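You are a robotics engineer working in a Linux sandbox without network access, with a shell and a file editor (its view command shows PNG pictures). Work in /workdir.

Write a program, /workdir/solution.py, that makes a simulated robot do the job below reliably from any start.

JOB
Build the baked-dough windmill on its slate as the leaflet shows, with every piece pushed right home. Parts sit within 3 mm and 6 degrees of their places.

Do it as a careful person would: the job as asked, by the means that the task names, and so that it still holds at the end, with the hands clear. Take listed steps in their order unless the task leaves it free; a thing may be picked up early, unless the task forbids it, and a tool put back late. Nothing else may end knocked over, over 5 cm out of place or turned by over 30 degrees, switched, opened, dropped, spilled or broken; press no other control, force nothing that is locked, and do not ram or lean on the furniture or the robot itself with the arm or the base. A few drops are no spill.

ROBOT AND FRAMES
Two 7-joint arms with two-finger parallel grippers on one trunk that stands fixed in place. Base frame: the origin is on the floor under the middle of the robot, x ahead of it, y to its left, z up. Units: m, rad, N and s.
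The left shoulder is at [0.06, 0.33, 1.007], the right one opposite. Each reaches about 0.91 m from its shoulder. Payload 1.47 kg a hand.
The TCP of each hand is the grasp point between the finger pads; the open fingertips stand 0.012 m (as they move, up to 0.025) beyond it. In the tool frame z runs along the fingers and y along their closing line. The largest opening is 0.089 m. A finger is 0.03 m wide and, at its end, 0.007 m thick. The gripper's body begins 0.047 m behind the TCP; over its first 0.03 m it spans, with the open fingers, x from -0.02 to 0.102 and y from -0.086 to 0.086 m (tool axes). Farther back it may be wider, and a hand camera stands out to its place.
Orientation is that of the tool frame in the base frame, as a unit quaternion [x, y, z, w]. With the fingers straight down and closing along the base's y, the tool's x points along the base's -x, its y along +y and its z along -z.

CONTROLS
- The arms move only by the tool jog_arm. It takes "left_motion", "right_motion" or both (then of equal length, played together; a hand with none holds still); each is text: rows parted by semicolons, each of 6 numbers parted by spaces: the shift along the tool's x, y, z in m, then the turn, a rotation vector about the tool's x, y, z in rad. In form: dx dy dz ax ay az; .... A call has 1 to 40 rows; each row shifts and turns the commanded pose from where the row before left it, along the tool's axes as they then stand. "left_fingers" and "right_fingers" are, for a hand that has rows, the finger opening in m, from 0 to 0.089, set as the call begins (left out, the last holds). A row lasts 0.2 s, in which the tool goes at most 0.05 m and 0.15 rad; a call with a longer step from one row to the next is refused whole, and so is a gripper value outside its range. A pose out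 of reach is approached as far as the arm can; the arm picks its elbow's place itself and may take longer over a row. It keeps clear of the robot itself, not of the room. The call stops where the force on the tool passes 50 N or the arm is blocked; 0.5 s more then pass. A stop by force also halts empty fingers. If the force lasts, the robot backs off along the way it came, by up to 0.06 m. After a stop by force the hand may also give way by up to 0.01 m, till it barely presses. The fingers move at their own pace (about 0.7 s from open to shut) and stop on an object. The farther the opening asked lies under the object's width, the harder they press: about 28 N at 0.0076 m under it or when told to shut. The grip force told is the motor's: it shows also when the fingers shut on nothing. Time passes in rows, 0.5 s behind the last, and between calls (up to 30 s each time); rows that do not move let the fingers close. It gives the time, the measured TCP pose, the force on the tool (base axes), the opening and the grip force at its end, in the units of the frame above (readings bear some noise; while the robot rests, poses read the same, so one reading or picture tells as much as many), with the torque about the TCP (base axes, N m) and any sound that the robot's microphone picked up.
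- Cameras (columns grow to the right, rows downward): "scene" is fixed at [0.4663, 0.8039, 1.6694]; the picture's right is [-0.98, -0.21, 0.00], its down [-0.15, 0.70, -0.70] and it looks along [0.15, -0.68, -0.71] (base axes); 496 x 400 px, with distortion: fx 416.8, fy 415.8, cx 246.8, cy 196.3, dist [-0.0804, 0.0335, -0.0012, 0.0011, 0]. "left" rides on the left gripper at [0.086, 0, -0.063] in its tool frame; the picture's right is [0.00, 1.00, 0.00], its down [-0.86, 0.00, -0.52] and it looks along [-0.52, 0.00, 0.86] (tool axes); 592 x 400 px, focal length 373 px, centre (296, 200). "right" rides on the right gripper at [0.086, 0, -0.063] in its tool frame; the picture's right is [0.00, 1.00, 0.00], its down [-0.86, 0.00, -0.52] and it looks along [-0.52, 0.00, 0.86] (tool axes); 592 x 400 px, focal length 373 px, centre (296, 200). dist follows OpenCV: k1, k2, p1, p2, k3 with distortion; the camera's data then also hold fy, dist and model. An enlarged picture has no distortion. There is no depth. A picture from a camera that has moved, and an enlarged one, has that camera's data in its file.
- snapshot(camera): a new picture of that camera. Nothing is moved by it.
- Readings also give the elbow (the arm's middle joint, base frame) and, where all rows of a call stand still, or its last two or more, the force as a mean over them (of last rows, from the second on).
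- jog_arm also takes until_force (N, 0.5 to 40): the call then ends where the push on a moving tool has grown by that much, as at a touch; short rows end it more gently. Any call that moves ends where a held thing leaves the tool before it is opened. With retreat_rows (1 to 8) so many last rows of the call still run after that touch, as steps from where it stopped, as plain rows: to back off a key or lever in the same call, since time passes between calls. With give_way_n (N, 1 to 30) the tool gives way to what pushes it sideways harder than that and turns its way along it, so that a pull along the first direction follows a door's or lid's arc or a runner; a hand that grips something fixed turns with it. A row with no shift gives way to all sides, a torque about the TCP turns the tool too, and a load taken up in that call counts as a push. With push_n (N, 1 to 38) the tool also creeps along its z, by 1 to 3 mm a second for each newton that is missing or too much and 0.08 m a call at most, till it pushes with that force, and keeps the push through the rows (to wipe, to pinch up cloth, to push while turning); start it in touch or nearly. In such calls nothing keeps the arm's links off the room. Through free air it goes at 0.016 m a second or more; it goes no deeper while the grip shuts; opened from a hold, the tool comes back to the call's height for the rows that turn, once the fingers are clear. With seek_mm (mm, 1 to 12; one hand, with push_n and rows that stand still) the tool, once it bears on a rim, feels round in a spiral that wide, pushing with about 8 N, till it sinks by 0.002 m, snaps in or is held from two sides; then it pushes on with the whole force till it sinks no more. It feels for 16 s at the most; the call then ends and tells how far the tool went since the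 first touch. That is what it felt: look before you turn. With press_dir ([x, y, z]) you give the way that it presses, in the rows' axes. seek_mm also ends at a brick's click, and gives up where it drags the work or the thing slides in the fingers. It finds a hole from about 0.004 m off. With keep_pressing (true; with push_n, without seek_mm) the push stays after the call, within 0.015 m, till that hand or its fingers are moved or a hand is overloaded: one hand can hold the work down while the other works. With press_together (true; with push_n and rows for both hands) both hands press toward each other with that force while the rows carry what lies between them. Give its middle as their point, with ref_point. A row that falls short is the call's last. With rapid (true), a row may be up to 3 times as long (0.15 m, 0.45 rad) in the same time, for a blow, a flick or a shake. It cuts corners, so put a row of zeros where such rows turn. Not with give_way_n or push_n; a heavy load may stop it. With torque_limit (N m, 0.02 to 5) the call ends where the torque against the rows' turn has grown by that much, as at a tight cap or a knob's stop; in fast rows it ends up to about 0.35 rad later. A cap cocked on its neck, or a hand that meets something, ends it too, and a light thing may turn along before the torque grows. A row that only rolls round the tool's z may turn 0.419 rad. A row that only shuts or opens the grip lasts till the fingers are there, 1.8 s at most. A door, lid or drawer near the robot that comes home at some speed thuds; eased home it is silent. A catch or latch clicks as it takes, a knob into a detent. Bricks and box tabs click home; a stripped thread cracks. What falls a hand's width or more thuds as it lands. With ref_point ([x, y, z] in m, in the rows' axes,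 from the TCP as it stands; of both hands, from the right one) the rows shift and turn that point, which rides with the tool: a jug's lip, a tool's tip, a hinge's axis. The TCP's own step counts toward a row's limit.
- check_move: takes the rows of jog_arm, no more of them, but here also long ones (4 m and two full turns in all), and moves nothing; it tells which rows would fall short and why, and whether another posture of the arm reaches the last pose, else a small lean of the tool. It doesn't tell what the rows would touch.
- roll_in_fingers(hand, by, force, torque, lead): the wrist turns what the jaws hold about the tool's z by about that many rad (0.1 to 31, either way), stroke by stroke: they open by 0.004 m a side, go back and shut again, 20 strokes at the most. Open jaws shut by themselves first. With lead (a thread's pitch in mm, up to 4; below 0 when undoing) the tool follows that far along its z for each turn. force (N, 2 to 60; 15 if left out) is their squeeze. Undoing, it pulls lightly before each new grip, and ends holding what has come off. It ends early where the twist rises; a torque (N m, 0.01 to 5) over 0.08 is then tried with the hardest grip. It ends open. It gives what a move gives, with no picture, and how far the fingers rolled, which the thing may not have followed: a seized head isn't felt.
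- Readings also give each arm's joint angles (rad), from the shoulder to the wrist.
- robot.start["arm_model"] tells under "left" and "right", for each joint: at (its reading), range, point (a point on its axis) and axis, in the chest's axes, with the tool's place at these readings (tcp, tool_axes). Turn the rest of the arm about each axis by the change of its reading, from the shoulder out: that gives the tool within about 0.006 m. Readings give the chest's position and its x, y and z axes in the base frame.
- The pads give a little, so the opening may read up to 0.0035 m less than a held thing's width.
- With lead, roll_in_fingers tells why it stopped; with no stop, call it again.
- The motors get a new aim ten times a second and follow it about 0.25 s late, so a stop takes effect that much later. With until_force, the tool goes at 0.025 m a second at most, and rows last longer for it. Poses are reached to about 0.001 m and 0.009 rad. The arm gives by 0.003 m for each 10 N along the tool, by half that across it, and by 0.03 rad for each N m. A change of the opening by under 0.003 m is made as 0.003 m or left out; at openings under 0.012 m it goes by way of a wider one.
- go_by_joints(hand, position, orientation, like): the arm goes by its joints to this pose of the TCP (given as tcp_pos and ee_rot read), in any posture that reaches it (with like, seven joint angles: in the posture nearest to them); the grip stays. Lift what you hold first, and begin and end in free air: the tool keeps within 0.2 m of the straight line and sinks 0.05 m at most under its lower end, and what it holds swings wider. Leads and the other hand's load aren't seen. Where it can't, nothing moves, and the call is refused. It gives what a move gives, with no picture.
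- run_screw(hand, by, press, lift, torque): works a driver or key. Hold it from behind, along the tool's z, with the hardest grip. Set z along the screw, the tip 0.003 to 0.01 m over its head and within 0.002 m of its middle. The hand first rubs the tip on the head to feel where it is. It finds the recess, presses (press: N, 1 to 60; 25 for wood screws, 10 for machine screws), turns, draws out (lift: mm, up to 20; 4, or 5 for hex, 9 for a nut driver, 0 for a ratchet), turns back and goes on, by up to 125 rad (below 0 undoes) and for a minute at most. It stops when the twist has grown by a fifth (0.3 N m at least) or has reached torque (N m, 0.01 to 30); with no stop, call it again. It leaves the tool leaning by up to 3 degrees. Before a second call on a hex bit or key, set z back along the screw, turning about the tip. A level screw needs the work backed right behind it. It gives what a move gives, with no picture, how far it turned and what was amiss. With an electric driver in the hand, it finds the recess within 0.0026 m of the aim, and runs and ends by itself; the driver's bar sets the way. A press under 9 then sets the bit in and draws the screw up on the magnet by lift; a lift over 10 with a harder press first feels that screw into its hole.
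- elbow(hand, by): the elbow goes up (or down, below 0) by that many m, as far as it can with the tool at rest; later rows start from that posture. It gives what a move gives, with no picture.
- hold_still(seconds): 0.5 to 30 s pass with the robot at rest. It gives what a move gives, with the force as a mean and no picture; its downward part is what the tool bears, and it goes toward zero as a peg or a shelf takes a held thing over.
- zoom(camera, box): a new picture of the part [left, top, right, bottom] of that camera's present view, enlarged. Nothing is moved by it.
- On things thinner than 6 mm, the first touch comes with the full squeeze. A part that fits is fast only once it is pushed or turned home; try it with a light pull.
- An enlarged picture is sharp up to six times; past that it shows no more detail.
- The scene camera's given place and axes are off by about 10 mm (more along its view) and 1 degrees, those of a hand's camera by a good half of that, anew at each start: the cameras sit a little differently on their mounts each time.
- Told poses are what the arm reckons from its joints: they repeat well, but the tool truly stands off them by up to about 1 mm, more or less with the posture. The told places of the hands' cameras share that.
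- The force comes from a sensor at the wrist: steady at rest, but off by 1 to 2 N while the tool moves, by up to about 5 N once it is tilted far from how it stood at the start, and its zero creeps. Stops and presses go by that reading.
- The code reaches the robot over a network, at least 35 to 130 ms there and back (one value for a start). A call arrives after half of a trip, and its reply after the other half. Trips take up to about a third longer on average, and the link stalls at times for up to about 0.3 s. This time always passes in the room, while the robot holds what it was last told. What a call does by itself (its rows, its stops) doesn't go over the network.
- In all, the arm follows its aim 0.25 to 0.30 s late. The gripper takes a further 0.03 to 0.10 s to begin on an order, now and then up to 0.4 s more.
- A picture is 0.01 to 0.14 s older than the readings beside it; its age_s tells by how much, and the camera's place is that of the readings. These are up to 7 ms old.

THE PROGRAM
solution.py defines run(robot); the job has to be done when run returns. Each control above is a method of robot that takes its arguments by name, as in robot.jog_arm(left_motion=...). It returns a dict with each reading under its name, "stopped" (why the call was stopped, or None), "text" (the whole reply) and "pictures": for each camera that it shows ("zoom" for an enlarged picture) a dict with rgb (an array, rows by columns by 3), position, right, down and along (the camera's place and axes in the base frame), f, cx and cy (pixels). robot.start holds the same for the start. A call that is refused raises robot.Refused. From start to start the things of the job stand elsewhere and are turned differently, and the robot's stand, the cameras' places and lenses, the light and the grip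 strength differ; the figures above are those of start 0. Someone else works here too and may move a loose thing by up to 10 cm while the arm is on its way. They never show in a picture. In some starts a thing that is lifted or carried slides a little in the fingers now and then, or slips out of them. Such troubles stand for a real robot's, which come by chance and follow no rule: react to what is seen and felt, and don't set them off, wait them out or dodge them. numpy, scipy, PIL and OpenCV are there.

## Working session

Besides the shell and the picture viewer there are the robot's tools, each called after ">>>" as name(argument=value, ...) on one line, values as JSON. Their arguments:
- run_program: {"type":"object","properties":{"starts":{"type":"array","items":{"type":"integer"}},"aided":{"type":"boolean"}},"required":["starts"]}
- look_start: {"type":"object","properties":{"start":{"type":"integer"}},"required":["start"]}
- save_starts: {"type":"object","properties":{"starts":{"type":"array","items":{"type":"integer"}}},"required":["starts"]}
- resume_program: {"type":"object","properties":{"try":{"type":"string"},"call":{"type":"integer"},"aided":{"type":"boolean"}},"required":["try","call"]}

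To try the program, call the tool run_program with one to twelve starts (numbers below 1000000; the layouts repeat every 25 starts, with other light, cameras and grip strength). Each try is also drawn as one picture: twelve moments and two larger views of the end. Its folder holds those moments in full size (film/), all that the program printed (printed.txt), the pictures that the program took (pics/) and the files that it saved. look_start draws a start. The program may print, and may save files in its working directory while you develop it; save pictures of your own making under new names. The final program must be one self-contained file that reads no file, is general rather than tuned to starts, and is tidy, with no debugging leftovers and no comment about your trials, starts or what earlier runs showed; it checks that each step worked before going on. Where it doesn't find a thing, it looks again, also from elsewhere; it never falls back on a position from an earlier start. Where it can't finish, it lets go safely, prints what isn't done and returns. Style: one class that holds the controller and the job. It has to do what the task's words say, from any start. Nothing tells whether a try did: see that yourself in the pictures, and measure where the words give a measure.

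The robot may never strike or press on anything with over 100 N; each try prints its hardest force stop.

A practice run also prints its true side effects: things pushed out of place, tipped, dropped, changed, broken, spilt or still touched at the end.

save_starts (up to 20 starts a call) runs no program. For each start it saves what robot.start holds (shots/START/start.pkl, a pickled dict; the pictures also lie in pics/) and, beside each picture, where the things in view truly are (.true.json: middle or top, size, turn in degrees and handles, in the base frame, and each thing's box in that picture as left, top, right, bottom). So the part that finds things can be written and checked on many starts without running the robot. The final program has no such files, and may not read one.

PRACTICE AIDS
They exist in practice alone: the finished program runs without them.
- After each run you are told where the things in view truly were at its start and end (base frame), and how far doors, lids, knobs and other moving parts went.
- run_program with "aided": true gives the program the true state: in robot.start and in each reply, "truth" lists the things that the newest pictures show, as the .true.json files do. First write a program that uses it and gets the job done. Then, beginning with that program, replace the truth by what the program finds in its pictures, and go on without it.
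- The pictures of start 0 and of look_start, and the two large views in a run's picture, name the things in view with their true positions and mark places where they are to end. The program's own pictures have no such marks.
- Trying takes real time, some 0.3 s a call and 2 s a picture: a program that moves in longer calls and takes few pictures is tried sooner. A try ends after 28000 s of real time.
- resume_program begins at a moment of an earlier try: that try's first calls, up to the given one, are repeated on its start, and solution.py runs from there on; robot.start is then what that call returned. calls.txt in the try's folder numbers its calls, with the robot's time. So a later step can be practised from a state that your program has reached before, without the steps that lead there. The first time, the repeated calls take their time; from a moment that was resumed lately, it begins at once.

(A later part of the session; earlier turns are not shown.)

```bash
cd /workdir && cat src/g_main.py
```

```text
# ---------------------------------------------------------------- the job

HANDS = ('left', 'right')
OTHER = {'left': 'right', 'right': 'left'}
SIDE = {'left': 1, 'right': -1}
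PARKED = {hand: pose([0.36, 0.5 * side, 1.08], Z * side * 25 * DEG) @ spin(Y, -20) @ spin(X, 180) for hand, side in SIDE.items()}
ABOVE_ALL = TABLE + 0.1
HOVER = 18 * MM
LIFT = 30 * MM
FOUND = 0.3
TRIES = 10
FLAT = np.array([5 * MM, 5 * MM, 0.25 * MM, 0.003, 0.003, 0.3])
NEARLY = np.array([1.5 * MM, 1.5 * MM, 0.25 * MM, 0.005, 0.005, 0.03])
FREE = np.array([5 * MM, 5 * MM, 2 * MM, 0.2, 0.2, 0.3])
IN_HAND = np.array([1.5 * MM, 0.4 * MM, 1.5 * MM, 0.01, 0.025, 0.015])
SLID = np.array([5 * MM, 0.3 * MM, 5 * MM, 0.01, 0.15, 0.02])
MISTOLD = np.array([2.5 * MM, 2.5 * MM, 2 * MM, 0.004, 0.004, 0.007])
SEATED = np.array([MM, MM, 0.3 * MM, 0.003, 0.003, 0.02])
HUNG = np.array([1.5 * MM, 1.5 * MM, 1.5 * MM, 0.03, 0.03, 0.03])
LOOSE = np.array([3 * MM, 3 * MM, 3 * MM, 0.04, 0.04, 0.05])
DITHER = 0.7 * MM * np.array([0 * X, 0 * X, X, -X, Y, -Y])
PLAINEST_FIRST = ('gallery deck', 'dark sail', 'roof', 'large storey', 'medium storey', 'small storey', 'light sail', 'two-window wall',
                  'door wall', 'one-window wall', 'picket fence', 'wheat sheaf', 'axle', 'hub cap', 'flour sack', 'doorstep', 'finial')


class Windmill:
    """Drives both arms and builds the mill. A step that goes wrong raises RuntimeError and is tried anew."""

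    def __init__(self, robot):
        self.robot, self.now = robot, robot.start
        self.arms = {hand: arm_model(robot.start, hand) for hand in HANDS}
        self.lenses = {hand: SimpleNamespace(mount=np.eye(4), shift=np.zeros(3), dough=USUAL_DOUGH, focal=robot.start['pictures'][hand]['f'])
                       for hand in HANDS}
        self.kit = kit()
        self.base, self.rack, self.board = self.thing('base'), self.thing('rack'), self.thing('board')
        self.pieces = [self.thing(name) for name, *_ in leaflet()]
        self.built = [self.base]

    def thing(self, name):
        kind = self.kit.get(name)
        return SimpleNamespace(name=name, kind=kind, form=kind and kind.form, frame=None, mark=0, studied=False, hand=None, grasp=None, width=None)

    # ------------------------------------------------------------ the room

    def things(self, *but):
        return [t for t in (self.board, self.rack, self.base, *self.pieces) if t.frame is not None and not any(t is b for b in but)]

    def supports(self):
        return [t for t in (self.board, self.rack, self.base) if t.frame is not None]

    def load(self, hand):
        return next((t for t in self.pieces if t.hand == hand), None)

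    def middle(self, thing):
        return apply(thing.frame, thing.form.middle)

    def cloud(self, *but):
        return np.vstack([np.zeros((0, 3))] + [apply(t.frame, t.form.cloud) for t in self.things(*but)])

    def screens(self, *but):
        """What may hide a thing from a camera."""
        return [(t.form, t.frame, -0.7 * MM if t is self.board or t is self.rack or t is self.base else MM) for t in self.things(*but)]

    def ground(self, spots):
        """The height of the table, board, rack or base at spots."""
        heights = np.full(spots.shape[:-1], TABLE)
        for top in self.supports():
            half = top.form.corners.max(axis=0)[:2] - 2 * MM
            over = np.all(np.abs((spots - top.frame[:2, 3]) @ top.frame[:2, :2]) < half, axis=-1)
            heights = np.where(over, np.maximum(heights, top.frame[2, 3]), heights)
        return heights

    def clearance(self, form, frame, cloud):
        """The room that a shape leaves to things, to the ground (counted twice) and to the leaflet behind the board."""
        corners = apply(frame, form.corners)
        back = max([apply(t.frame, t.form.corners)[:, 0].max() for t in self.supports()], default=0.8) + 15 * MM
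        return min(nearness(form, frame, cloud), 2 * (corners[:, 2] - self.ground(corners[:, :2])).min(),
                   (back + 0.27 * (corners[:, 2] - TABLE) - corners[:, 0]).min())

    # ------------------------------------------------------------ moving

    def tool(self, hand):
        return pose(self.now[hand + '_tcp_pos'] + self.lenses[hand].shift, Rotation.from_quat(self.now[hand + '_ee_rot']).as_rotvec())

    def angles(self, hand):
        return np.array([self.now[hand + '_joint angles']])

    def opening(self, hand):
        return self.now[hand + '_opening']

    def move(self, hand, path=(), opening=None, rest=2, **options):
        """Leads a hand through poses, one a row; tells whether it got to their end without a stop."""
        poses = [self.tool(hand), *path]
        poses = np.array(poses + poses[-1:] * rest)
        steps = inv(poses[:-1]) @ poses[1:]
        rows = [' '.join(f'{value:.6f}' for value in row) for row in np.column_stack([steps[:, :3, 3], turn_of(steps)])]
        if opening is not None:
            options[hand + '_fingers'] = float(np.clip(opening, 0, 0.089))
        for first in range(0, len(rows), 40):
            self.now = self.robot.jog_arm(**{hand + '_motion': '; '.join(rows[first:first + 40])}, **options)
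            if self.now['stopped']:
                break
        load = self.load(hand)
        if load:
            load.frame = self.tool(hand) @ load.grasp
            if not self.gripping(hand):
                load.hand, place = None, self.middle(load)
                load.frame = shifted(load.frame, Z * (self.ground(place[:2]) + 0.01 - place[2]))
                self.lose(load, 'slipped out')
        return not self.now['stopped']

    def glide(self, hand, goal, stride=0.02, **options):
        return self.move(hand, straight(self.tool(hand), goal, stride), **options)

    def gripping(self, hand):
        return self.now[hand + '_finger_force'] > 2

    def room_at(self, hand, tools, opening):
        """For each tool pose in turn: the clearance of the hand with its load, and their lowest point."""
        load, spans = self.load(hand), [round(value / MM) for value in (self.opening(hand), opening or self.opening(hand))]
        cloud = self.cloud(load)
        for tool in tools:
            bodies = [(gripper(max(spans), min(spans)), tool)] + ([(load.form, tool @ load.grasp)] if load else [])
            yield min(self.clearance(*body, cloud) for body in bodies), min(apply(frame, form.corners)[:, 2].min() for form, frame in bodies)

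    def apart(self, hand, postures):
        """Which postures keep an arm well away from the other."""
        other = limbs(self.arms[OTHER[hand]], self.angles(OTHER[hand]))[0]
        return length(limbs(self.arms[hand], postures)[:, :, None] - other).min(axis=(1, 2)) > 0.17

    def ways(self, hand, goal, opening):
        """Paths to a pose that keep clear of all things, the shortest first: straight, or up, across and down."""
        arm, ends = self.arms[hand], (self.tool(hand), goal)
        rooms = [room for room, _ in self.room_at(hand, ends, opening)]
        if length((goal - ends[0])[:3, 3]) < 0.08 and length(turn_of(inv(ends[0]) @ goal)) < 0.5:
            if all(room > min(*rooms, 0.02) - 2 * MM for room, _ in self.room_at(hand, straight(*ends, 0.01), opening)):
                yield straight(*ends)
        shifts = np.array([(-back, 0, up) for up in (0, 0.03, 0.06, 0.1, 0.15, 0.2, 0.26) for back in (0, 0.05, 0.12)])
        vias = [shifted(end, shifts) for end in ends]
        reached = [np.flatnonzero(np.isfinite(effort(arm, via)) | (length(shifts) == 0)) for via in vias]

        @lru_cache(maxsize=None)
        def open_exit(end, index):
            path = straight(ends[end], vias[end][index], 0.012)
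            needs = np.minimum(0.02, min(rooms[end], 3 * MM) - MM + 0.25 * length((path - ends[end])[:, :3, 3]))
            found = list(self.room_at(hand, path, opening))
            return all(room > need for (room, _), need in zip(found, needs)) and found[-1][0] > 0.02 and found[-1][1] > ABOVE_ALL

        for first, last in sorted(product(*reached), key=lambda pair: np.abs(shifts[list(pair)]).sum()):
            if open_exit(0, first) and open_exit(1, last):
                across = swing(arm, vias[0][first], vias[1][last])
                fine = np.vstack([straight(a, b, 0.02) for a, b in zip(across, across[1:])] + [across[:1]])
                if all(room > 0.02 and low > ABOVE_ALL - 0.01 for room, low in self.room_at(hand, fine[RANDOM.permutation(len(fine))], opening)):
                    yield np.vstack([straight(ends[0], vias[0][first]), [vias[0][first]], across, [vias[1][last]], straight(vias[1][last], goal, 0.025)])

    def reach(self, hand, goal, opening=None):
        """Takes a hand to a pose if there is a way; tells whether there was."""
        for path in islice(self.ways(hand, goal, opening), 8):
            postures = postures_along(self.arms[hand], self.angles(hand), path)
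            if postures is not None and self.apart(hand, postures).all():
                if not self.move(hand, path, opening) or length((self.tool(hand) - goal)[:3, 3]) > 0.015:
                    raise RuntimeError(f'the {hand} arm was held up on its way')
                return True
        return False

    def travel(self, hand, goal, opening=None):
        if not self.reach(hand, goal, opening):
            self.park(OTHER[hand])
            self.park(hand)
            if not self.reach(hand, goal, opening):
                raise RuntimeError(f'there is no way for the {hand} hand')

    def drift(self, hand):
        return np.abs(posture(self.arms[hand], self.tool(hand)[None])[0] - self.angles(hand)).max()

    def park(self, hand):
        """Takes a hand out of the way, with its elbow up."""
        goal = PARKED[hand]
        away = length((self.tool(hand) - goal)[:3, 3]) > 0.02
        if away and self.base.frame is not None and self.reach(hand, goal):
            away = False
        elif away and self.tool(hand)[2, 3] < 1:
            self.glide(hand, shifted(self.tool(hand), [-0.03, 0, 1.03 - self.tool(hand)[2, 3]]))
        if away or self.drift(hand) > 0.2:
            self.now = self.robot.go_by_joints(hand=hand, position=(goal[:3, 3] - self.lenses[hand].shift).tolist(),
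                                               like=posture(self.arms[hand], goal[None])[0][0].tolist(),
                                               orientation=Rotation.from_matrix(goal[:3, :3]).as_quat().tolist())

    # ------------------------------------------------------------ looking

    def look(self, hand, target=None, field=0.1):
        """A picture from a hand; with a target, enlarged to about that field (m from top to bottom) around it."""
        lens, whole = self.lenses[hand], np.array([592, 400])
        if target is None:
            picture = self.robot.snapshot(camera=hand)['pictures'][hand]
        else:
            point = apply(inv(self.tool(hand) @ CAMERA @ lens.mount), target)
            half = whole * np.clip(field * lens.focal / point[2] / whole[1], 0.17, 1) / 2
            centre = np.clip(whole / 2 + lens.focal * point[:2] / point[2], half, whole - half)
            picture = self.robot.zoom(camera=hand, box=np.rint([*(centre - half), *(centre + half)]).astype(int).tolist())['pictures']['zoom']
        view = view_of(picture, hand, self.opening(hand), self.lenses)
        view.screens.append((gripper(*[round(self.opening(OTHER[hand]) / MM)] * 2), self.tool(OTHER[hand]), 2 * MM))
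        return view

    def aim(self, hand, points, distance, costs, wrist=None, but=()):
        """Brings a hand's camera to see points, from the cheapest direction that is free; tells whether there was one."""
        arm, target = self.arms[hand], np.mean(points, axis=0)
        ways = np.flatnonzero(costs < 3.5)
        tools = viewpoints(target, SPHERE[ways], distance)
        flat = tools.reshape(-1, 4, 4)
        postures, _ = posture(arm, flat)
        turning = 0.1 * np.abs(postures - self.angles(hand)).sum(axis=1) if wrist is None else 1.5 * np.abs(postures[:, 6] - wrist)
        fit = (apply(flat, gripper(89, 89).corners)[..., 2].min(axis=1) > ABOVE_ALL + 0.005) & self.apart(hand, postures)
        totals = np.where(fit, effort(arm, flat) + turning, np.inf).reshape(len(ways), -1) + costs[ways, None]
        screens = self.screens(*but) + [(gripper(*[round(self.opening(OTHER[hand]) / MM)] * 2), self.tool(OTHER[hand]), 0)]
        for row, way in zip(totals, SPHERE[ways]):
            if row.min() < totals.min() + 4:
                row += 4 * np.mean(np.any([hides(form, apply(inv(frame), points), apply(inv(frame), target - distance * way), margin)
                                           for form, frame, margin in screens], axis=0))
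        order = np.argsort(totals, axis=None)[:min(400, np.isfinite(totals).sum())]
        clear = (tool for tool, (room, _) in zip(flat[order], self.room_at(hand, flat[order], 0.089)) if room > 0.025)
        return any(self.reach(hand, tool, None if self.load(hand) else 0.089) for tool in islice(clear, 0, 40, 8))

    def overview(self, hand, target, heading=0, slant=0, distance=0.33, wrist=0):
        """A list of one picture of a place, or of none where the hand cannot get it in view."""
        return [self.look(hand)] if self.aim(hand, [target], distance, slanting(heading, slant), wrist, self.things()) else []

    def find_base(self):
        """Finds the base in a picture from high up, and takes what is built on it along."""
        kind = self.base.kind
        for hand, target in (('left', (0.64, 0.03)), ('right', (0.64, -0.1)), ('left', (0.55, 0.25)), ('right', (0.55, -0.3))):
            views = self.overview(hand, np.array([*target, TABLE]), distance=0.48)
            self.park(hand)
            if views:
                spots = spots_within(np.subtract(target, 0.25), np.add(target, 0.25), grain(kind.form)).reshape(-1, 2)
                frames = lying(kind.form, headings(kind, np.eye(4)), likely_spots(views, kind.form, spots, on_board, []), on_board)
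                spread = [8 * MM, 8 * MM, 10 * MM, 0.015, 0.015, 0.1]
                best = search(views, kind, frames, spread, [])[0][1]
                mark, frame = max((search(views, kind, (best @ spin(Z, turn))[None], spread, [])[0] for turn in (0, 180)), key=lambda fit: fit[0])
                if mark > 0.2:
                    return self.base_at(levelled(frame, TABLE + 0.034))
        raise RuntimeError('the base is not to be seen')

    def base_at(self, frame):
        for thing in self.built[1:]:
            thing.frame = frame @ inv(self.base.frame) @ thing.frame
        self.base.frame = frame

    def calibrate(self, hand):
        """Finds from the base and the fingers how a camera truly sits and how it shows the dough."""
        start, form, lens = self.base.frame, self.base.form, self.lenses[hand]
        views = [view for wrist in (-1.3, 0, 1.3) for view in self.overview(hand, start[:3, 3], distance=0.31, wrist=wrist)]
        spread = np.concatenate([[8 * MM] * 3, [0.015] * 3, [10 * MM, 10 * MM, 2 * MM, 0.002, 0.002, 0.05], *[[0.5 * MM] * 3 + [0.001] * 3] * len(views)])
< truncated lines 256-516 >
...art, goal=goal, target=target)
        return best

    def free_spots(self, thing, count):
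        """Places on the board with the most room round them."""
        spots = self.spots(0.01)
        reach = thing.form.radius * 0.6
        level = np.all([np.isclose(self.ground(spots + reach * way), self.board.frame[2, 3]) for way in SPHERE[240:260, :2]], axis=0)
        spots = spots[level]
        room = KDTree(self.cloud(thing, self.board)[::3, :2]).query(spots)[0] - thing.form.radius
        merit, chosen = np.minimum(room, 0.05) - 0.05 * length(spots - [0.52, 0]), []
        while len(chosen) < count and (room > 0.008).any():
            chosen.append(spots[np.where(room > 0.008, merit, -1).argmax()])
            room[length(spots - chosen[-1]) < 0.13] = 0
        return chosen

    def seat_station(self, thing, seat):
        goal = seat.parent.frame @ seat.place
        station = self.station(thing, goal, goal[:3, 2] * (seat.depth + HOVER), self.near(goal[:3, 3], thing))
        station.seat = seat
        return station

    def near(self, place, but):
        cloud = self.cloud(but)
        return cloud[length(cloud - place) < 0.3]

    def rests(self, thing):
        """Stations at which a piece may be set down to be taken anew: on the board, or with its tab in a free slot."""
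        kind, stations = thing.kind, []
        for spot in self.free_spots(thing, 3):
            cloud = self.near([*spot, TABLE], thing)
            for stance in kind.steady:
                folds = np.sum(kind.alike[:, :3, :3] @ stance[2, :3] @ stance[2, :3] > 0.999)
                for turn in spin(Z, np.arange(0, 360 / folds, 30)) @ stance @ pose(-kind.form.middle):
                    height = self.board.frame[2, 3] - apply(turn, kind.form.corners)[:, 2].min()
                    stations.append(self.station(thing, shifted(turn, [*spot, height]), Z * LIFT, cloud))
        for (x, y), turn in product(((0, -11), (-72, -70), (72, -70)), (0, 180)) if kind.sunk == 0 else ():
            place = at_mm(x, y, 0) @ spin(Z, turn)
            if nearness(kind.form, self.base.frame @ place, self.cloud(thing, self.base)) > 3 * MM:
                stations.append(self.seat_station(thing, SimpleNamespace(parent=self.base, place=place, depth=9 * MM)))
        return stations

    def route(self, thing, seat):
        """The hold with which to take a piece: to its seat, or to a rest from which it can get there."""
        source, target = self.station(thing, thing.frame, Z * LIFT, self.near(self.middle(thing), thing)), self.seat_station(thing, seat)
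        best = self.link(source, target)
        if not best or best.cost > 6:
            def rough(one, other):
                return min(99, (one.grips.costs + one.least + other.least).min())

            rests, worst = self.rests(thing), best.cost - 1 if best else 20
            for rest in sorted(rests, key=lambda r: rough(source, r) + rough(r, target))[:25]:
                second = self.link(rest, target, min(worst, 2 * worst - rough(source, rest)))
                first = second and self.link(source, rest, 2 * worst - second.cost)
                if first:
                    best, worst = first, (first.cost + second.cost) / 2
            if not best:
                lasts = [rest for rest in sorted(rests, key=lambda r: rough(r, target))[:25] if self.link(rest, target)]
                order = sorted(rests, key=lambda r: rough(source, r) + min([rough(r, last) for last in lasts], default=np.inf))
                best = next(filter(None, (self.link(source, rest) for rest in order[:25] if lasts)), None)
        if not best:
            raise RuntimeError(f'no hold takes the {thing.name} to its seat')
        return best

    # ------------------------------------------------------------ handling

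    def pick(self, thing, plan):
        """Takes a piece up."""
        hand, wide = plan.hand, openings(plan.width)[0] * MM
        self.park(OTHER[hand])
        if self.drift(hand) > 0.5:
            self.park(hand)
        self.travel(hand, plan.start @ plan.tool @ BACK_OFF, wide)
        self.spot(thing, [self.look(hand)])
        goal = nearest_alike(thing.kind, thing.frame, plan.start) @ plan.tool
        self.glide(hand, goal @ at_mm(0, 0, -45))
        if not self.glide(hand, goal, 4 * MM, until_force=5):
            if length((self.tool(hand) - goal)[:3, 3]) > 3.5 * MM:
                self.lose(thing, 'could not be reached by the fingers')
            self.glide(hand, shifted(self.tool(hand), Z * MM))
        self.move(hand, opening=plan.width + MM)
        self.move(hand, opening=plan.width - (3 if plan.width < 0.01 else 4) * MM, rest=3)
        if not self.gripping(hand) or abs(self.opening(hand) - plan.width + MM) > 3 * MM:
            self.lose(thing, 'is not between the fingers')
        thing.hand, thing.width, thing.studied = hand, plan.width, False
        thing.grasp = shifted(inv(plan.tool), (inv(self.tool(hand)) @ goal)[:3, 3] * [1, 0, 1])
        self.glide(hand, shifted(self.tool(hand), Z * LIFT), 6 * MM, rest=1)

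    def let_go(self, hand):
        """Opens the fingers and draws them back."""
        thing = self.load(hand)
        if thing:
            thing.hand = None
        self.move(hand, opening=openings(thing.width)[0] * MM if thing else self.opening(hand) + PLAY * MM, rest=3)
        self.move(hand, np.vstack([straight(self.tool(hand), self.tool(hand) @ at_mm(0, 0, -24), 8 * MM),
                                   straight(self.tool(hand) @ at_mm(0, 0, -24), self.tool(hand) @ BACK_OFF)]))

    def set_down(self, thing, goal):
        hand = thing.hand
        self.travel(hand, shifted(goal, Z * LIFT) @ inv(thing.grasp))
        self.glide(hand, shifted(goal, Z * 12 * MM) @ inv(thing.grasp))
        self.glide(hand, shifted(goal, -Z * 4 * MM) @ inv(thing.grasp), 2 * MM, until_force=3)
        self.let_go(hand)
        thing.frame = goal

    def slides(self, views, thing):
        """The likeliest poses of a piece that may have slid between the fingers."""
        pivot = self.tool(thing.hand) @ pose(Z * 0.012)
        moves = RANDOM.normal(size=(3000, 6)) * SLID
        fits = search(views, thing.kind, pivot @ pose(moves[:, :3], moves[:, 3:]) @ inv(pivot) @ thing.frame, [MM] * 3 + [0.02] * 3, self.screens(thing))
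        return [frame for _, frame in fits[:2] if np.any(np.greater(offset(thing.kind, frame, thing.frame), (2 * MM, 3 * DEG)))]

    def sight(self, eyes, thing, goal, seat, anew=False):
        """The tool pose at which a held piece would be home and the axes of its seat, as the cameras show them."""
        parent, hand, ideal = seat.parent, thing.hand, seat.parent.frame @ seat.place
        rim = self.rim(thing, seat)
        views, fits = [self.look(eye, (rim + self.middle(thing)) / 2, 0.12) for eye in eyes], []
        things, leeways = [thing], [IN_HAND]
        if parent is not self.base:
            things, leeways = [thing, parent], [IN_HAND, SEATED if parent.frame[2, 2] > 0.5 else HUNG]
        held = thing.frame
        for thing.frame in [held, *(self.slides(views, thing) if anew else ())]:
            moved, frames, marks = self.register(views, rim, things, leeways)
            fits.append((marks[1] + (0.04 if thing.frame is held else 0), moved, frames, marks))
        _, moved, frames, marks = max(fits, key=lambda fit: fit[0])
        thing.frame = held
        if min(marks) < FOUND:
            raise RuntimeError(f'the {thing.name} or its seat does not look as it should')
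        if anew and np.any(np.greater(offset(thing.kind, frames[0], held), (2 * MM, 3 * DEG))):
            thing.frame, thing.grasp = frames[0], inv(self.tool(hand)) @ frames[0]
        found = (moved @ parent.frame if parent is self.base else frames[1]) @ seat.place
        return shifted(moved @ goal, (found - moved @ ideal)[:3, 3]) @ inv(frames[0]) @ self.tool(hand), found[:3, :3]

    def rim(self, thing, seat):
        """Where a piece first meets its seat."""
        return apply(seat.parent.frame @ seat.place, Z * (seat.depth + min(0, thing.form.corners[:, 2].min())))

    def short_of(self, thing, home, axes):
        """By what shift and turn, in the axes of its seat, a held piece is off its place."""
        return (miss((home @ thing.grasp)[None], thing.frame[None])[0].reshape(2, 3) @ axes).ravel()

    def lower_in(self, thing, seat, home, axes):
        """Presses a piece down into its seat; tells whether it may be let go.

        The grip narrows a socket, so a piece that has one only comes down the last of the way as the fingers open.
        """
        self.glide(thing.hand, shifted(home, axes[:, 2] * -3 * MM), 2 * MM, until_force=7 if seat.parent is self.base else 4)
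        return self.short_of(thing, home, axes)[2] < (seat.depth + MM if thing.form.holes else 3 * MM)

    def slide_in(self, eyes, thing, goal, seat, home, axes):
        """Pushes a piece level into its seat, by stages, as the tower gives way sooner than a push can be felt; tells whether it is home."""
        for height in (seat.depth - 5 * MM, seat.depth / 2 - 3 * MM, -0.7 * MM):
            self.glide(thing.hand, shifted(home, axes[:, 2] * height), 2 * MM, until_force=4)
            if self.short_of(thing, *self.sight(eyes, thing, goal, seat))[2] > height + 2.5 * MM:
                return False
        return True

    def insert(self, thing, goal, seat):
        """Brings a held piece before its seat, lines it up by both cameras and pushes it home."""
        hand, ideal = thing.hand, seat.parent.frame @ seat.place
        level = abs(ideal[2, 2]) < 0.5
        self.travel(hand, shifted(goal, ideal[:3, 2] * (seat.depth + HOVER)) @ inv(thing.grasp))
        eyes = self.watch(hand, thing, self.rim(thing, seat))
        for aside in DITHER:
            for count in range(4):
                home, axes = self.sight(eyes, thing, goal, seat, count == 0)
                error = self.short_of(thing, home, axes)
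                home = shifted(home, axes @ aside + Z * (0.3 * MM if level else 0))
                self.glide(hand, shifted(home, axes[:, 2] * (seat.depth + 6 * MM)), 6 * MM)
                if length(error[:2] - aside[:2]) < (0.8 if level else 1.5) * MM and length(error[3:]) < 0.02:
                    break
            if self.slide_in(eyes, thing, goal, seat, home, axes) if level else self.lower_in(thing, seat, home, axes):
                self.let_go(hand)
                thing.frame = ideal
                return self.verify(thing, eyes)
            self.glide(hand, shifted(self.tool(hand), axes[:, 2] * (seat.depth + 10 * MM - self.short_of(thing, home, axes)[2])), 3 * MM)
        raise RuntimeError(f'the {thing.name} does not go in')

    def verify(self, thing, eyes):
        """Checks that a piece that was let go is where it should be."""
        views = [self.look(eye, self.middle(thing), 0.12) for eye in eyes]
        fits = [self.register(views, self.middle(thing), [thing], [LOOSE], sweep) for sweep in (8, 28)]
        moved, (frame,), (_, thing.mark) = max(fits, key=lambda fit: fit[2][1])
        shift, angle = offset(thing.kind, inv(moved) @ frame, thing.frame)
        if thing.mark < FOUND or shift > 2.5 * MM or angle > 5 * DEG:
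            thing.frame = inv(moved) @ frame
            raise RuntimeError(f'the {thing.name} does not sit right')

    def place(self, thing, goal, station):
        if station.seat:
            self.insert(thing, goal, station.seat)
        else:
            self.set_down(thing, goal)

    def put_away(self, thing):
        """Lays a held piece on the board: in a steady stance if the hold allows one, else as it hangs."""
        side, grips = HANDS.index(thing.hand), holds(thing.kind)
        hold = length((grips.tools - inv(thing.grasp))[:, :3].reshape(-1, 12)).argmin()
        self.park(OTHER[thing.hand])
        for rest in sorted(self.rests(thing), key=lambda r: r.least[side, hold] + (5 if r.seat else 0)):
            while not self.probe(rest, side, hold):
                pass
            if np.isfinite(rest.least[side, hold]):
                return self.place(thing, rest.frames[self.best_turn(rest, side, hold)], rest)
        self.abandon(thing)

    def abandon(self, thing):
        """Lowers a piece from the parked hand until it or the hand meets the board, and lets it go."""
        hand = thing.hand
        self.park(OTHER[hand])
        self.park(hand)
        for spot in self.free_spots(thing, 6):
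            if self.reach(hand, shifted(self.tool(hand), [*spot, ABOVE_ALL + 2 * thing.form.radius] - self.middle(thing))):
                self.glide(hand, shifted(self.tool(hand), Z * (TABLE - self.middle(thing)[2])), 4 * MM, until_force=4)
                break
        self.let_go(hand)
        thing.mark = 0

    def clear_hands(self):
        """Draws empty hands back from whatever they are close to."""
        for hand in HANDS:
            if not self.load(hand) and next(self.room_at(hand, [self.tool(hand)], None))[0] < 0.015:
                self.let_go(hand)

    def mount(self, name, carrier, place, depth):
        """One step of the leaflet, tried until the piece sits right."""
        seat = SimpleNamespace(parent=next(t for t in self.built if t.name == carrier), place=place, depth=depth)
        spares = [t for t in self.pieces if t.name == name and not any(t is b for b in self.built)]
        thing = min(spares, key=lambda t: length(self.middle(t) - apply(seat.parent.frame, place[:3, 3])))
        for _ in range(TRIES):
            try:
                self.clear_hands()
                if thing.hand:
                    self.put_away(thing)
                if thing.mark < FOUND + 0.1 and not thing.studied:
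                    self.seek(thing)
                plan = self.route(thing, seat)
                self.pick(thing, plan)
                self.place(thing, plan.goal, plan.target)
                if plan.target.seat is seat:
                    return self.built.append(thing)
            except (RuntimeError, self.robot.Refused) as trouble:
                print(f'Trying again: {trouble}.')
        raise RuntimeError(f'the {name} could not be mounted')

    def finish(self):
        """Leaves both hands empty and out of the way."""
        self.clear_hands()
        for hand in HANDS:
            if self.load(hand):
                self.abandon(self.load(hand))
            self.park(hand)

    def build(self):
        try:
            self.survey()
            for name, carrier, seat, depth in leaflet():
                self.mount(name, carrier, seat, depth * MM)
        except (RuntimeError, self.robot.Refused) as trouble:
            print(f'Stopped: {trouble}. Not mounted: {", ".join(name for name, *_ in leaflet()[len(self.built) - 1:])}.')
        try:
            self.finish()
        except (RuntimeError, self.robot.Refused) as trouble:
            print(f'The hands could not be put away: {trouble}.')


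def run(robot):
    Windmill(robot).build()
```

```bash
cd /workdir && sed -n 250,520p src/g_main.py
```

```text
    def calibrate(self, hand):
        """Finds from the base and the fingers how a camera truly sits and how it shows the dough."""
        start, form, lens = self.base.frame, self.base.form, self.lenses[hand]
        views = [view for wrist in (-1.3, 0, 1.3) for view in self.overview(hand, start[:3, 3], distance=0.31, wrist=wrist)]
        spread = np.concatenate([[8 * MM] * 3, [0.015] * 3, [10 * MM, 10 * MM, 2 * MM, 0.002, 0.002, 0.05], *[[0.5 * MM] * 3 + [0.001] * 3] * len(views)])

        def placing(numbers):
            back, frame = inv(pose(numbers[:3], numbers[3:6])), nudged(start, start[:3, 3], numbers[6:12])
            slips = numbers[12:].reshape(-1, 2, 3)
            return [back @ inv(view.told @ pose(*slip)) @ frame for view, slip in zip(views, slips)] + [back @ inv(CAMERA)] * len(views)

        numbers, frame = np.zeros(len(spread)), start
        for reaches, own in (((32, 12, 8, 6), []), ((5, 3, 2), []), ((8, 6, 4, 3), views), ((2, 1.5), views)):
            seen = [sighting(view, form, frame, view.screens) for view in views]
            numbers, _ = adjust(seen + [finger_sighting(view) for view in own], placing, spread, reaches, numbers)
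            lens.mount, frame = pose(numbers[:3], numbers[3:6]), nudged(start, start[:3, 3], numbers[6:12])
        if len(views) < 2 or agreement(seen, placing(numbers))[0] < FOUND:
            lens.mount = np.eye(4)
            raise RuntimeError(f'the {hand} camera does not show the base where it should be')
        lens.dough = np.median(np.vstack([rgb[colours == 'brown'] for rgb, colours in (colours_seen(v, form, frame, []) for v in views)]), axis=0)
        if hand == HANDS[0]:
            self.base_at(levelled(frame, start[2, 3]))
        lens.shift = (self.base.frame - frame)[:3, 3]
        views[1].told = shifted(views[1].told, lens.shift)
        return views[1:2]

    def scan(self, hand):
        """Pictures of a hand's half of the board, from above and from aslant."""
        side, views = SIDE[hand], []
        for back, out, heading, slant in ((0.19, 0.08, 0, 0), (0.1, 0.3, 60, 45), (0, 0.31, 0, 0), (0.18, 0.35, 0, 0), (0.12, 0.27, -70, 45)):
            views += self.overview(hand, self.base.frame[:3, 3] + [-back, out * side, -0.02], heading * side, slant)
        self.park(hand)
        return views

    def survey(self):
        """Calibrates both cameras and finds everything."""
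        views = []
        for hand in HANDS:
            self.park(hand)
        self.find_base()
        for hand in HANDS:
            views += self.calibrate(hand) + self.scan(hand)
        self.board.form, self.board.frame = find_board(views, self.base.frame[:2, 3], TABLE + 0.012)
        self.find_pieces(views)
        self.tell_apart(*self.pieces[:2])

    def find_pieces(self, views):
        kind, spots = self.rack.kind, self.spots(grain(self.rack.form))
        spots = spots[np.all([np.isclose(self.ground(spots + 0.08 * way), on_board(spots)) for way in SPHERE[240:260, :2]], axis=0)]
        frames = lying(kind.form, headings(kind, np.eye(4)), spots, on_board)
        self.rack.frame = levelled(search(views, kind, frames, FLAT, self.screens() + [(self.base.form, self.base.frame, MM)])[0][1], TABLE + 0.026)
        for thing in sorted(self.pieces, key=lambda t: PLAINEST_FIRST.index(t.name)):
            usual = {'doorstep': thing.kind.stances, 'axle': [upright(X)]}.get(thing.name, [np.eye(4)])
            self.hunt(thing, views, usual, self.spots(grain(thing.form)))

    def spots(self, step, around=None, within=np.inf):
        """A grid over the board and the table beside it."""
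        corners = apply(self.board.frame, self.board.form.corners)[:, :2]
        spots = spots_within(corners.min(axis=0) - [0.05, 0.1], corners.max(axis=0) + [0.03, 0.1], step).reshape(-1, 2)
        return spots if around is None else spots[length(spots - around[:2]) < within]

    def hunt(self, thing, views, stances, spots):
        """Finds a piece that lies in one of some stances, or stands in the rack, at one of some spots."""
        kind, others = thing.kind, self.screens(thing)
        spots = likely_spots(views, kind.form, spots, self.ground, others)
        racked = np.isclose(self.ground(spots), self.rack.frame[2, 3])
        turns, fits = np.vstack([headings(kind, stance) for stance in stances]), []
        loose = spots if thing.frame is not None else spots[~racked]
        if len(loose):
            fits += search(views, kind, lying(kind.form, turns, loose, self.ground), FREE if len(stances) > 1 else FLAT, others)
        if kind.sunk is not None and racked.any():
            frames = lying(kind.form, headings(kind, np.eye(4)), spots[racked], self.ground)
            frames[:, 2, 3] = self.rack.frame[2, 3] - kind.sunk * MM
            fits += search(views, kind, frames, FLAT, others)
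        thing.mark, thing.frame = max(fits, key=lambda fit: fit[0], default=(0, pose([*spots[0], TABLE])))
        return thing.mark > FOUND

    def hand_for(self, place):
        return 'left' if place[1] > 0 else 'right'

    def study(self, thing, field):
        """Pictures of the place of a piece from three sides."""
        place = self.middle(thing)
        hand, views = self.hand_for(place), []
        self.park(OTHER[hand])
        for heading, slant in ((70, 45), (0, 0), (-70, 45)):
            if self.aim(hand, [place], 0.28, slanting(heading, slant), but=[thing]):
                views.append(self.look(hand, place, field))
        return views

    def tell_apart(self, one, other):
        """Looks two pieces of the same outline in the face, and swaps them if they were taken for each other."""
        margin = 0
        for thing, rival in ((one, other), (other, one)):
            hand, costs = self.hand_for(self.middle(thing)), 4 * np.abs(np.abs(SPHERE @ thing.frame[:3, 1]) - 0.7) + 4 * (SPHERE[:, 2] + 0.7) ** 2
            if self.aim(hand, apply(thing.frame, box(40, 8, (10, 40)) * MM), 0.28, costs, but=[thing]):
                views = [self.look(hand, self.middle(thing), 0.15)]
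                own, swapped = (refine(views, t.form, thing.frame, NEARLY, (4, 2), self.screens(thing))[1] for t in (thing, rival))
                margin += own - swapped
        if margin < 0:
            one.frame, other.frame = other.frame, one.frame

    def seek(self, thing):
        """Finds a piece anew: where it was, then near there, then anywhere."""
        kind = thing.kind
        for within in (0, 0.14, np.inf):
            last = thing.frame
            if within:
                views = self.study(thing, 0.32) if within < 1 else self.scan('left') + self.scan('right')
                self.hunt(thing, views, kind.stances, self.spots(grain(kind.form), self.middle(thing), within))
            views, place, others = self.study(thing, 0.2), self.middle(thing), self.screens(thing)
            if views:
                frame, mark, _ = refine(views, kind.form, thing.frame, NEARLY, (5, 3, 2, 1.5), others)
                fits = [(mark * colouring(views, kind.form, frame, others) + 0.05, frame)]
                for stances, bonus in (([np.eye(4), *kind.stances], 0.03), (list(map(upright, directions(60))), 0)):
                    self.hunt(thing, views, stances, self.spots(grain(kind.form) * 0.7, place, 0.025))
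                    fits.append((thing.mark + bonus, thing.frame))
                thing.mark, thing.frame = max(fits, key=lambda fit: fit[0])
                thing.studied = thing.mark > FOUND
                if thing.studied:
                    return
            thing.frame = last
        raise RuntimeError(f'the {thing.name} is not to be seen')

    def settled(self, thing):
        """The pose of a piece; where it nearly rests flat or stands in a hole, made so."""
        kind, frame = thing.kind, thing.frame
        ups = (np.array([np.eye(4), *kind.stances])[:, None] @ kind.alike)[..., 2, :3].reshape(-1, 3) @ frame[:3, :3].T
        up = ups[ups[:, 2].argmax()]
        frame = nudged(frame, self.middle(thing), np.append(np.zeros(3), turn_of(upright(up))))
        feet = apply(frame, kind.form.feet)
        lifts = [(self.ground(feet[:, :2]) - feet[:, 2]).max()]
        if kind.sunk is not None and frame[2, 2] > 0.999:
            lifts.append(self.ground(frame[:2, 3]) - kind.sunk * MM - frame[2, 3])
        lift = min(lifts, key=abs)
        return shifted(frame, Z * lift) if up[2] > np.cos(6 * DEG) and abs(lift) < 4 * MM else thing.frame

    def spot(self, thing, views):
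        """Checks in new pictures that a piece is where it was, and takes its place from them."""
        frame, mark, _ = refine(views, thing.form, self.settled(thing), NEARLY, (7, 5, 3, 2), self.screens(thing))
        if mark < (FOUND / 2 if thing.studied else FOUND):
            self.lose(thing, 'does not show where it was')
        thing.frame = frame

    def lose(self, thing, trouble):
        thing.mark, thing.studied = 0, False
        raise RuntimeError(f'the {thing.name} {trouble}')

    def register(self, views, about, things, leeways, sweep=8):
        """Fits the mill, and things that each have some leeway, to pictures from one hand and then from the other.

        Gives how the mill seems moved to the first hand, the things' poses, and marks for the mill and for each thing.
        """
        mill = [t for t in self.built if not any(t is thing for thing in things)]
        pivots, sizes, spread = [], [], [MISTOLD, 1.3 * MISTOLD]
        for thing, leeway in zip(things, leeways):
            pivots.append(framed(self.middle(thing), *self.tool(thing.hand)[:3, :3].T) if thing.hand else pose(self.middle(thing)))
            squash = min(1, self.opening(thing.hand) / thing.width) if thing.hand else 1
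            sizes.append(np.array([squash ** -0.3, squash, squash ** -0.3, 1]))
            spread += [leeway, 0.006 + (1 - squash) * np.array([0.15, 0.3])]
        spread = np.concatenate(spread)

        def placed(numbers, sized=True):
            moved = nudged(np.eye(4), about, numbers[:6])
            return [moved] + [(pivot if thing.hand else moved @ pivot) @ pose(row[:3], row[3:6])
                              @ (np.diag(size + [row[6], row[7], row[6], 0]) if sized else np.eye(4)) @ inv(pivot) @ thing.frame
                              for thing, row, pivot, size in zip(things, numbers[12:].reshape(-1, 8), pivots, sizes)]

        def cameras(numbers):
            return [camera(view) if view.hand == views[0].hand else nudged(camera(view), about, numbers[6:12]) for view in views]

        def placing(numbers):
            backs = inv(np.array(cameras(numbers)))
            return [back @ frame for frame in placed(numbers) for back in backs]

        numbers = np.zeros(len(spread))
        for reaches, together in (((28, 6), True), ((sweep, 6, 4), False), ((3, 2, 2), False)):
            moved, *frames = placed(numbers)
            posed = [(t, moved @ t.frame) for t in mill] + list(zip(things, placed(numbers, False)[1:]))
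            rest = self.screens(*self.built, *things)
            seen = [[] for _ in range(1 + len(things))]
            for view, eye in zip(views, cameras(numbers)):
                back = camera(view) @ inv(eye)
                screens = [(form, frame if form is view.screens[0][0] else back @ frame, margin) for form, frame, margin in view.screens + rest]
                sights = [sighting(view, t.form, back @ frame, screens + [(u.form, back @ f, -0.7 * MM if u is self.base else 0.5 * MM) for u, f in posed if u is not t])
                          for t, frame in posed]
                joined = [i for i, (t, _) in enumerate(posed) if i < len(mill) or (together and not t.hand)]
                seen[0].append(merged(view, [(sights[i], posed[i][0].frame) for i in joined]))
                for i in range(len(mill), len(posed)):
                    seen[1 + i - len(mill)].append(merged(view, []) if i in joined else sights[i])
            numbers, _ = adjust(sum(seen, []), placing, spread, reaches, numbers)
        shown = np.array(placing(numbers)).reshape(-1, len(views), 4, 4)
        moved, *frames = placed(numbers, False)
        return moved, frames, [agreement(sights, frames)[0] for sights, frames in zip(seen, shown)]

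    def watch(self, hand, thing, rim):
        """Sets the other hand to see a held piece and a place, about along the closing line; gives the hands that see them."""
        skin = apply(thing.frame, thing.form.skin)
        lead = skin[np.argsort(length(skin - rim))[:len(skin) // 3]].mean(axis=0)
        points = [*(rim + 0.008 * SPHERE[::50] * [1, 1, 0] + [0, 0, 2 * MM]), *(lead + 0.008 * SPHERE[::50])]
        own = unit(rim - (self.tool(hand) @ CAMERA)[:3, 3])
        costs = 4 * np.maximum(0.8 - np.abs(SPHERE @ self.tool(hand)[:3, 1]), 0) + 2 * (SPHERE @ own) ** 2 + 2 * (SPHERE[:, 2] + 0.5) ** 2
        return [hand, OTHER[hand]] if self.aim(OTHER[hand], points, 0.33, costs, but=[thing]) else [hand]

    # ------------------------------------------------------------ choosing holds

    def station(self, thing, frame, rise, cloud):
        """What each hold costs each hand at a pose of a piece that is entered or left by a rise; at first only as bounds."""
        grips, frames, up = holds(thing.kind), frame @ thing.kind.alike, unit(rise)
        heads = frames[:, None] @ grips.heads
        floor = max((apply(frame, thing.form.corners) @ up).min(), self.ground(apply(frame, thing.form.middle)[:2]) if up[2] > 0.9 else -np.inf)
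        dips = np.full(heads.shape[:2], -floor)
        for width in set(grips.spans):
            dips[:, grips.spans == width] += (up @ heads[:, grips.spans == width, :3, :3] @ gripper(*openings(width)).corners.T).min(axis=-1)
        gaps = np.float32(2 * (up @ frames[:, :3] @ grips.tools[:, :, 3].T + dips[:, grips.group]))
        hopeful = heads[..., :3, 3] @ up + dips > -0.025
        efforts = np.full((2, *hopeful.shape), np.inf, np.float32)
        efforts[:, hopeful] = self.efforts(heads[hopeful], rise)
        return SimpleNamespace(grips=grips, frames=frames, rise=rise, cloud=cloud, gaps=gaps, efforts=efforts, exact=np.zeros(gaps.shape, bool),
                               least=(efforts[..., grips.group] + crowding(gaps)).min(axis=1), seat=None)

    def efforts(self, tools, rise):
        poses = np.vstack([tools, tools @ BACK_OFF, shifted(tools, rise)])
        slant = 0.3 * np.arccos(np.clip(-tools[:, :3, 2] @ unit(rise), -1, 1))
        return [effort(self.arms[hand], poses).reshape(3, -1).max(axis=0) + slant for hand in HANDS]

    def best_turn(self, station, side, hold):
        return (station.efforts[side, :, station.grips.group[hold]] + crowding(station.gaps[:, hold])).argmin()

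    def probe(self, station, side, hold):
        """Makes the cost of a hold at a station exact; tells whether it was so already."""
        grips, turn = station.grips, self.best_turn(station, side, hold)
        if station.exact[turn, hold]:
            return True
        tool, form = station.frames[turn] @ grips.tools[hold], gripper(*openings(grips.widths[hold]))
        gap = station.gaps[turn, hold]
        for frame, slack in ((tool, 0), (tool @ at_mm(0, 0, -18), 0), (tool @ at_mm(0, 0, -40), MM), (tool @ BACK_OFF, 8 * MM),
                             (shifted(tool, station.rise / 2), 0), (shifted(tool, station.rise), MM)):
            if gap > -3 * MM:
                gap = min(gap, self.clearance(form, frame, station.cloud) - slack)
        kin = np.flatnonzero(grips.group == grips.group[hold])
        station.gaps[turn, kin] = np.minimum(station.gaps[turn, kin], np.where(station.exact[turn, kin], np.inf,
                                                                              gap + length((grips.tools[kin] - grips.tools[hold])[:, :3, 3])))
        station.exact[turn, hold] = True
        station.least[:, kin] = (station.efforts[:, :, grips.group[hold], None] + crowding(station.gaps[:, kin])).min(axis=1)
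        return False

    def link(self, source, target, worst=np.inf):
        """The cheapest hold that serves at two stations, or None."""
        grips, best, probes = source.grips, None, 0
        untried = np.tile(grips.costs, (2, 1))
        while probes < 3000:
            totals = untried + source.least + target.least
            side, hold = np.unravel_index(totals.argmin(), totals.shape)
            if totals[side, hold] >= (best.cost - 0.05 - 0.002 * probes if best else worst):
                break
            cost, exact = totals[side, hold], False
            while not exact and cost < totals[side, hold] + 1:
                exact = all(self.probe(end, side, hold) for end in sorted((source, target), key=lambda end: -end.least[side, hold]))
                cost, probes = grips.costs[hold] + source.least[side, hold] + target.least[side, hold], probes + 1
            if exact:
                untried[side, hold] = np.inf
                start, goal = (end.frames[self.best_turn(end, side, hold)] for end in (source, target))
                if cost < (best.cost if best else worst) and all(np.isfinite(self.efforts((frame @ grips.tools[hold])[None], end.rise)[side])
                                                                 for frame, end in ((start, source), (goal, target))):
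                    best = SimpleNamespace(cost=cost, hand=HANDS[side], tool=grips.tools[hold], width=grips.widths[hold], start=start, goal=goal, target=target)
        return best

    def free_spots(self, thing, count):
        """Places on the board with the most room round them."""
```

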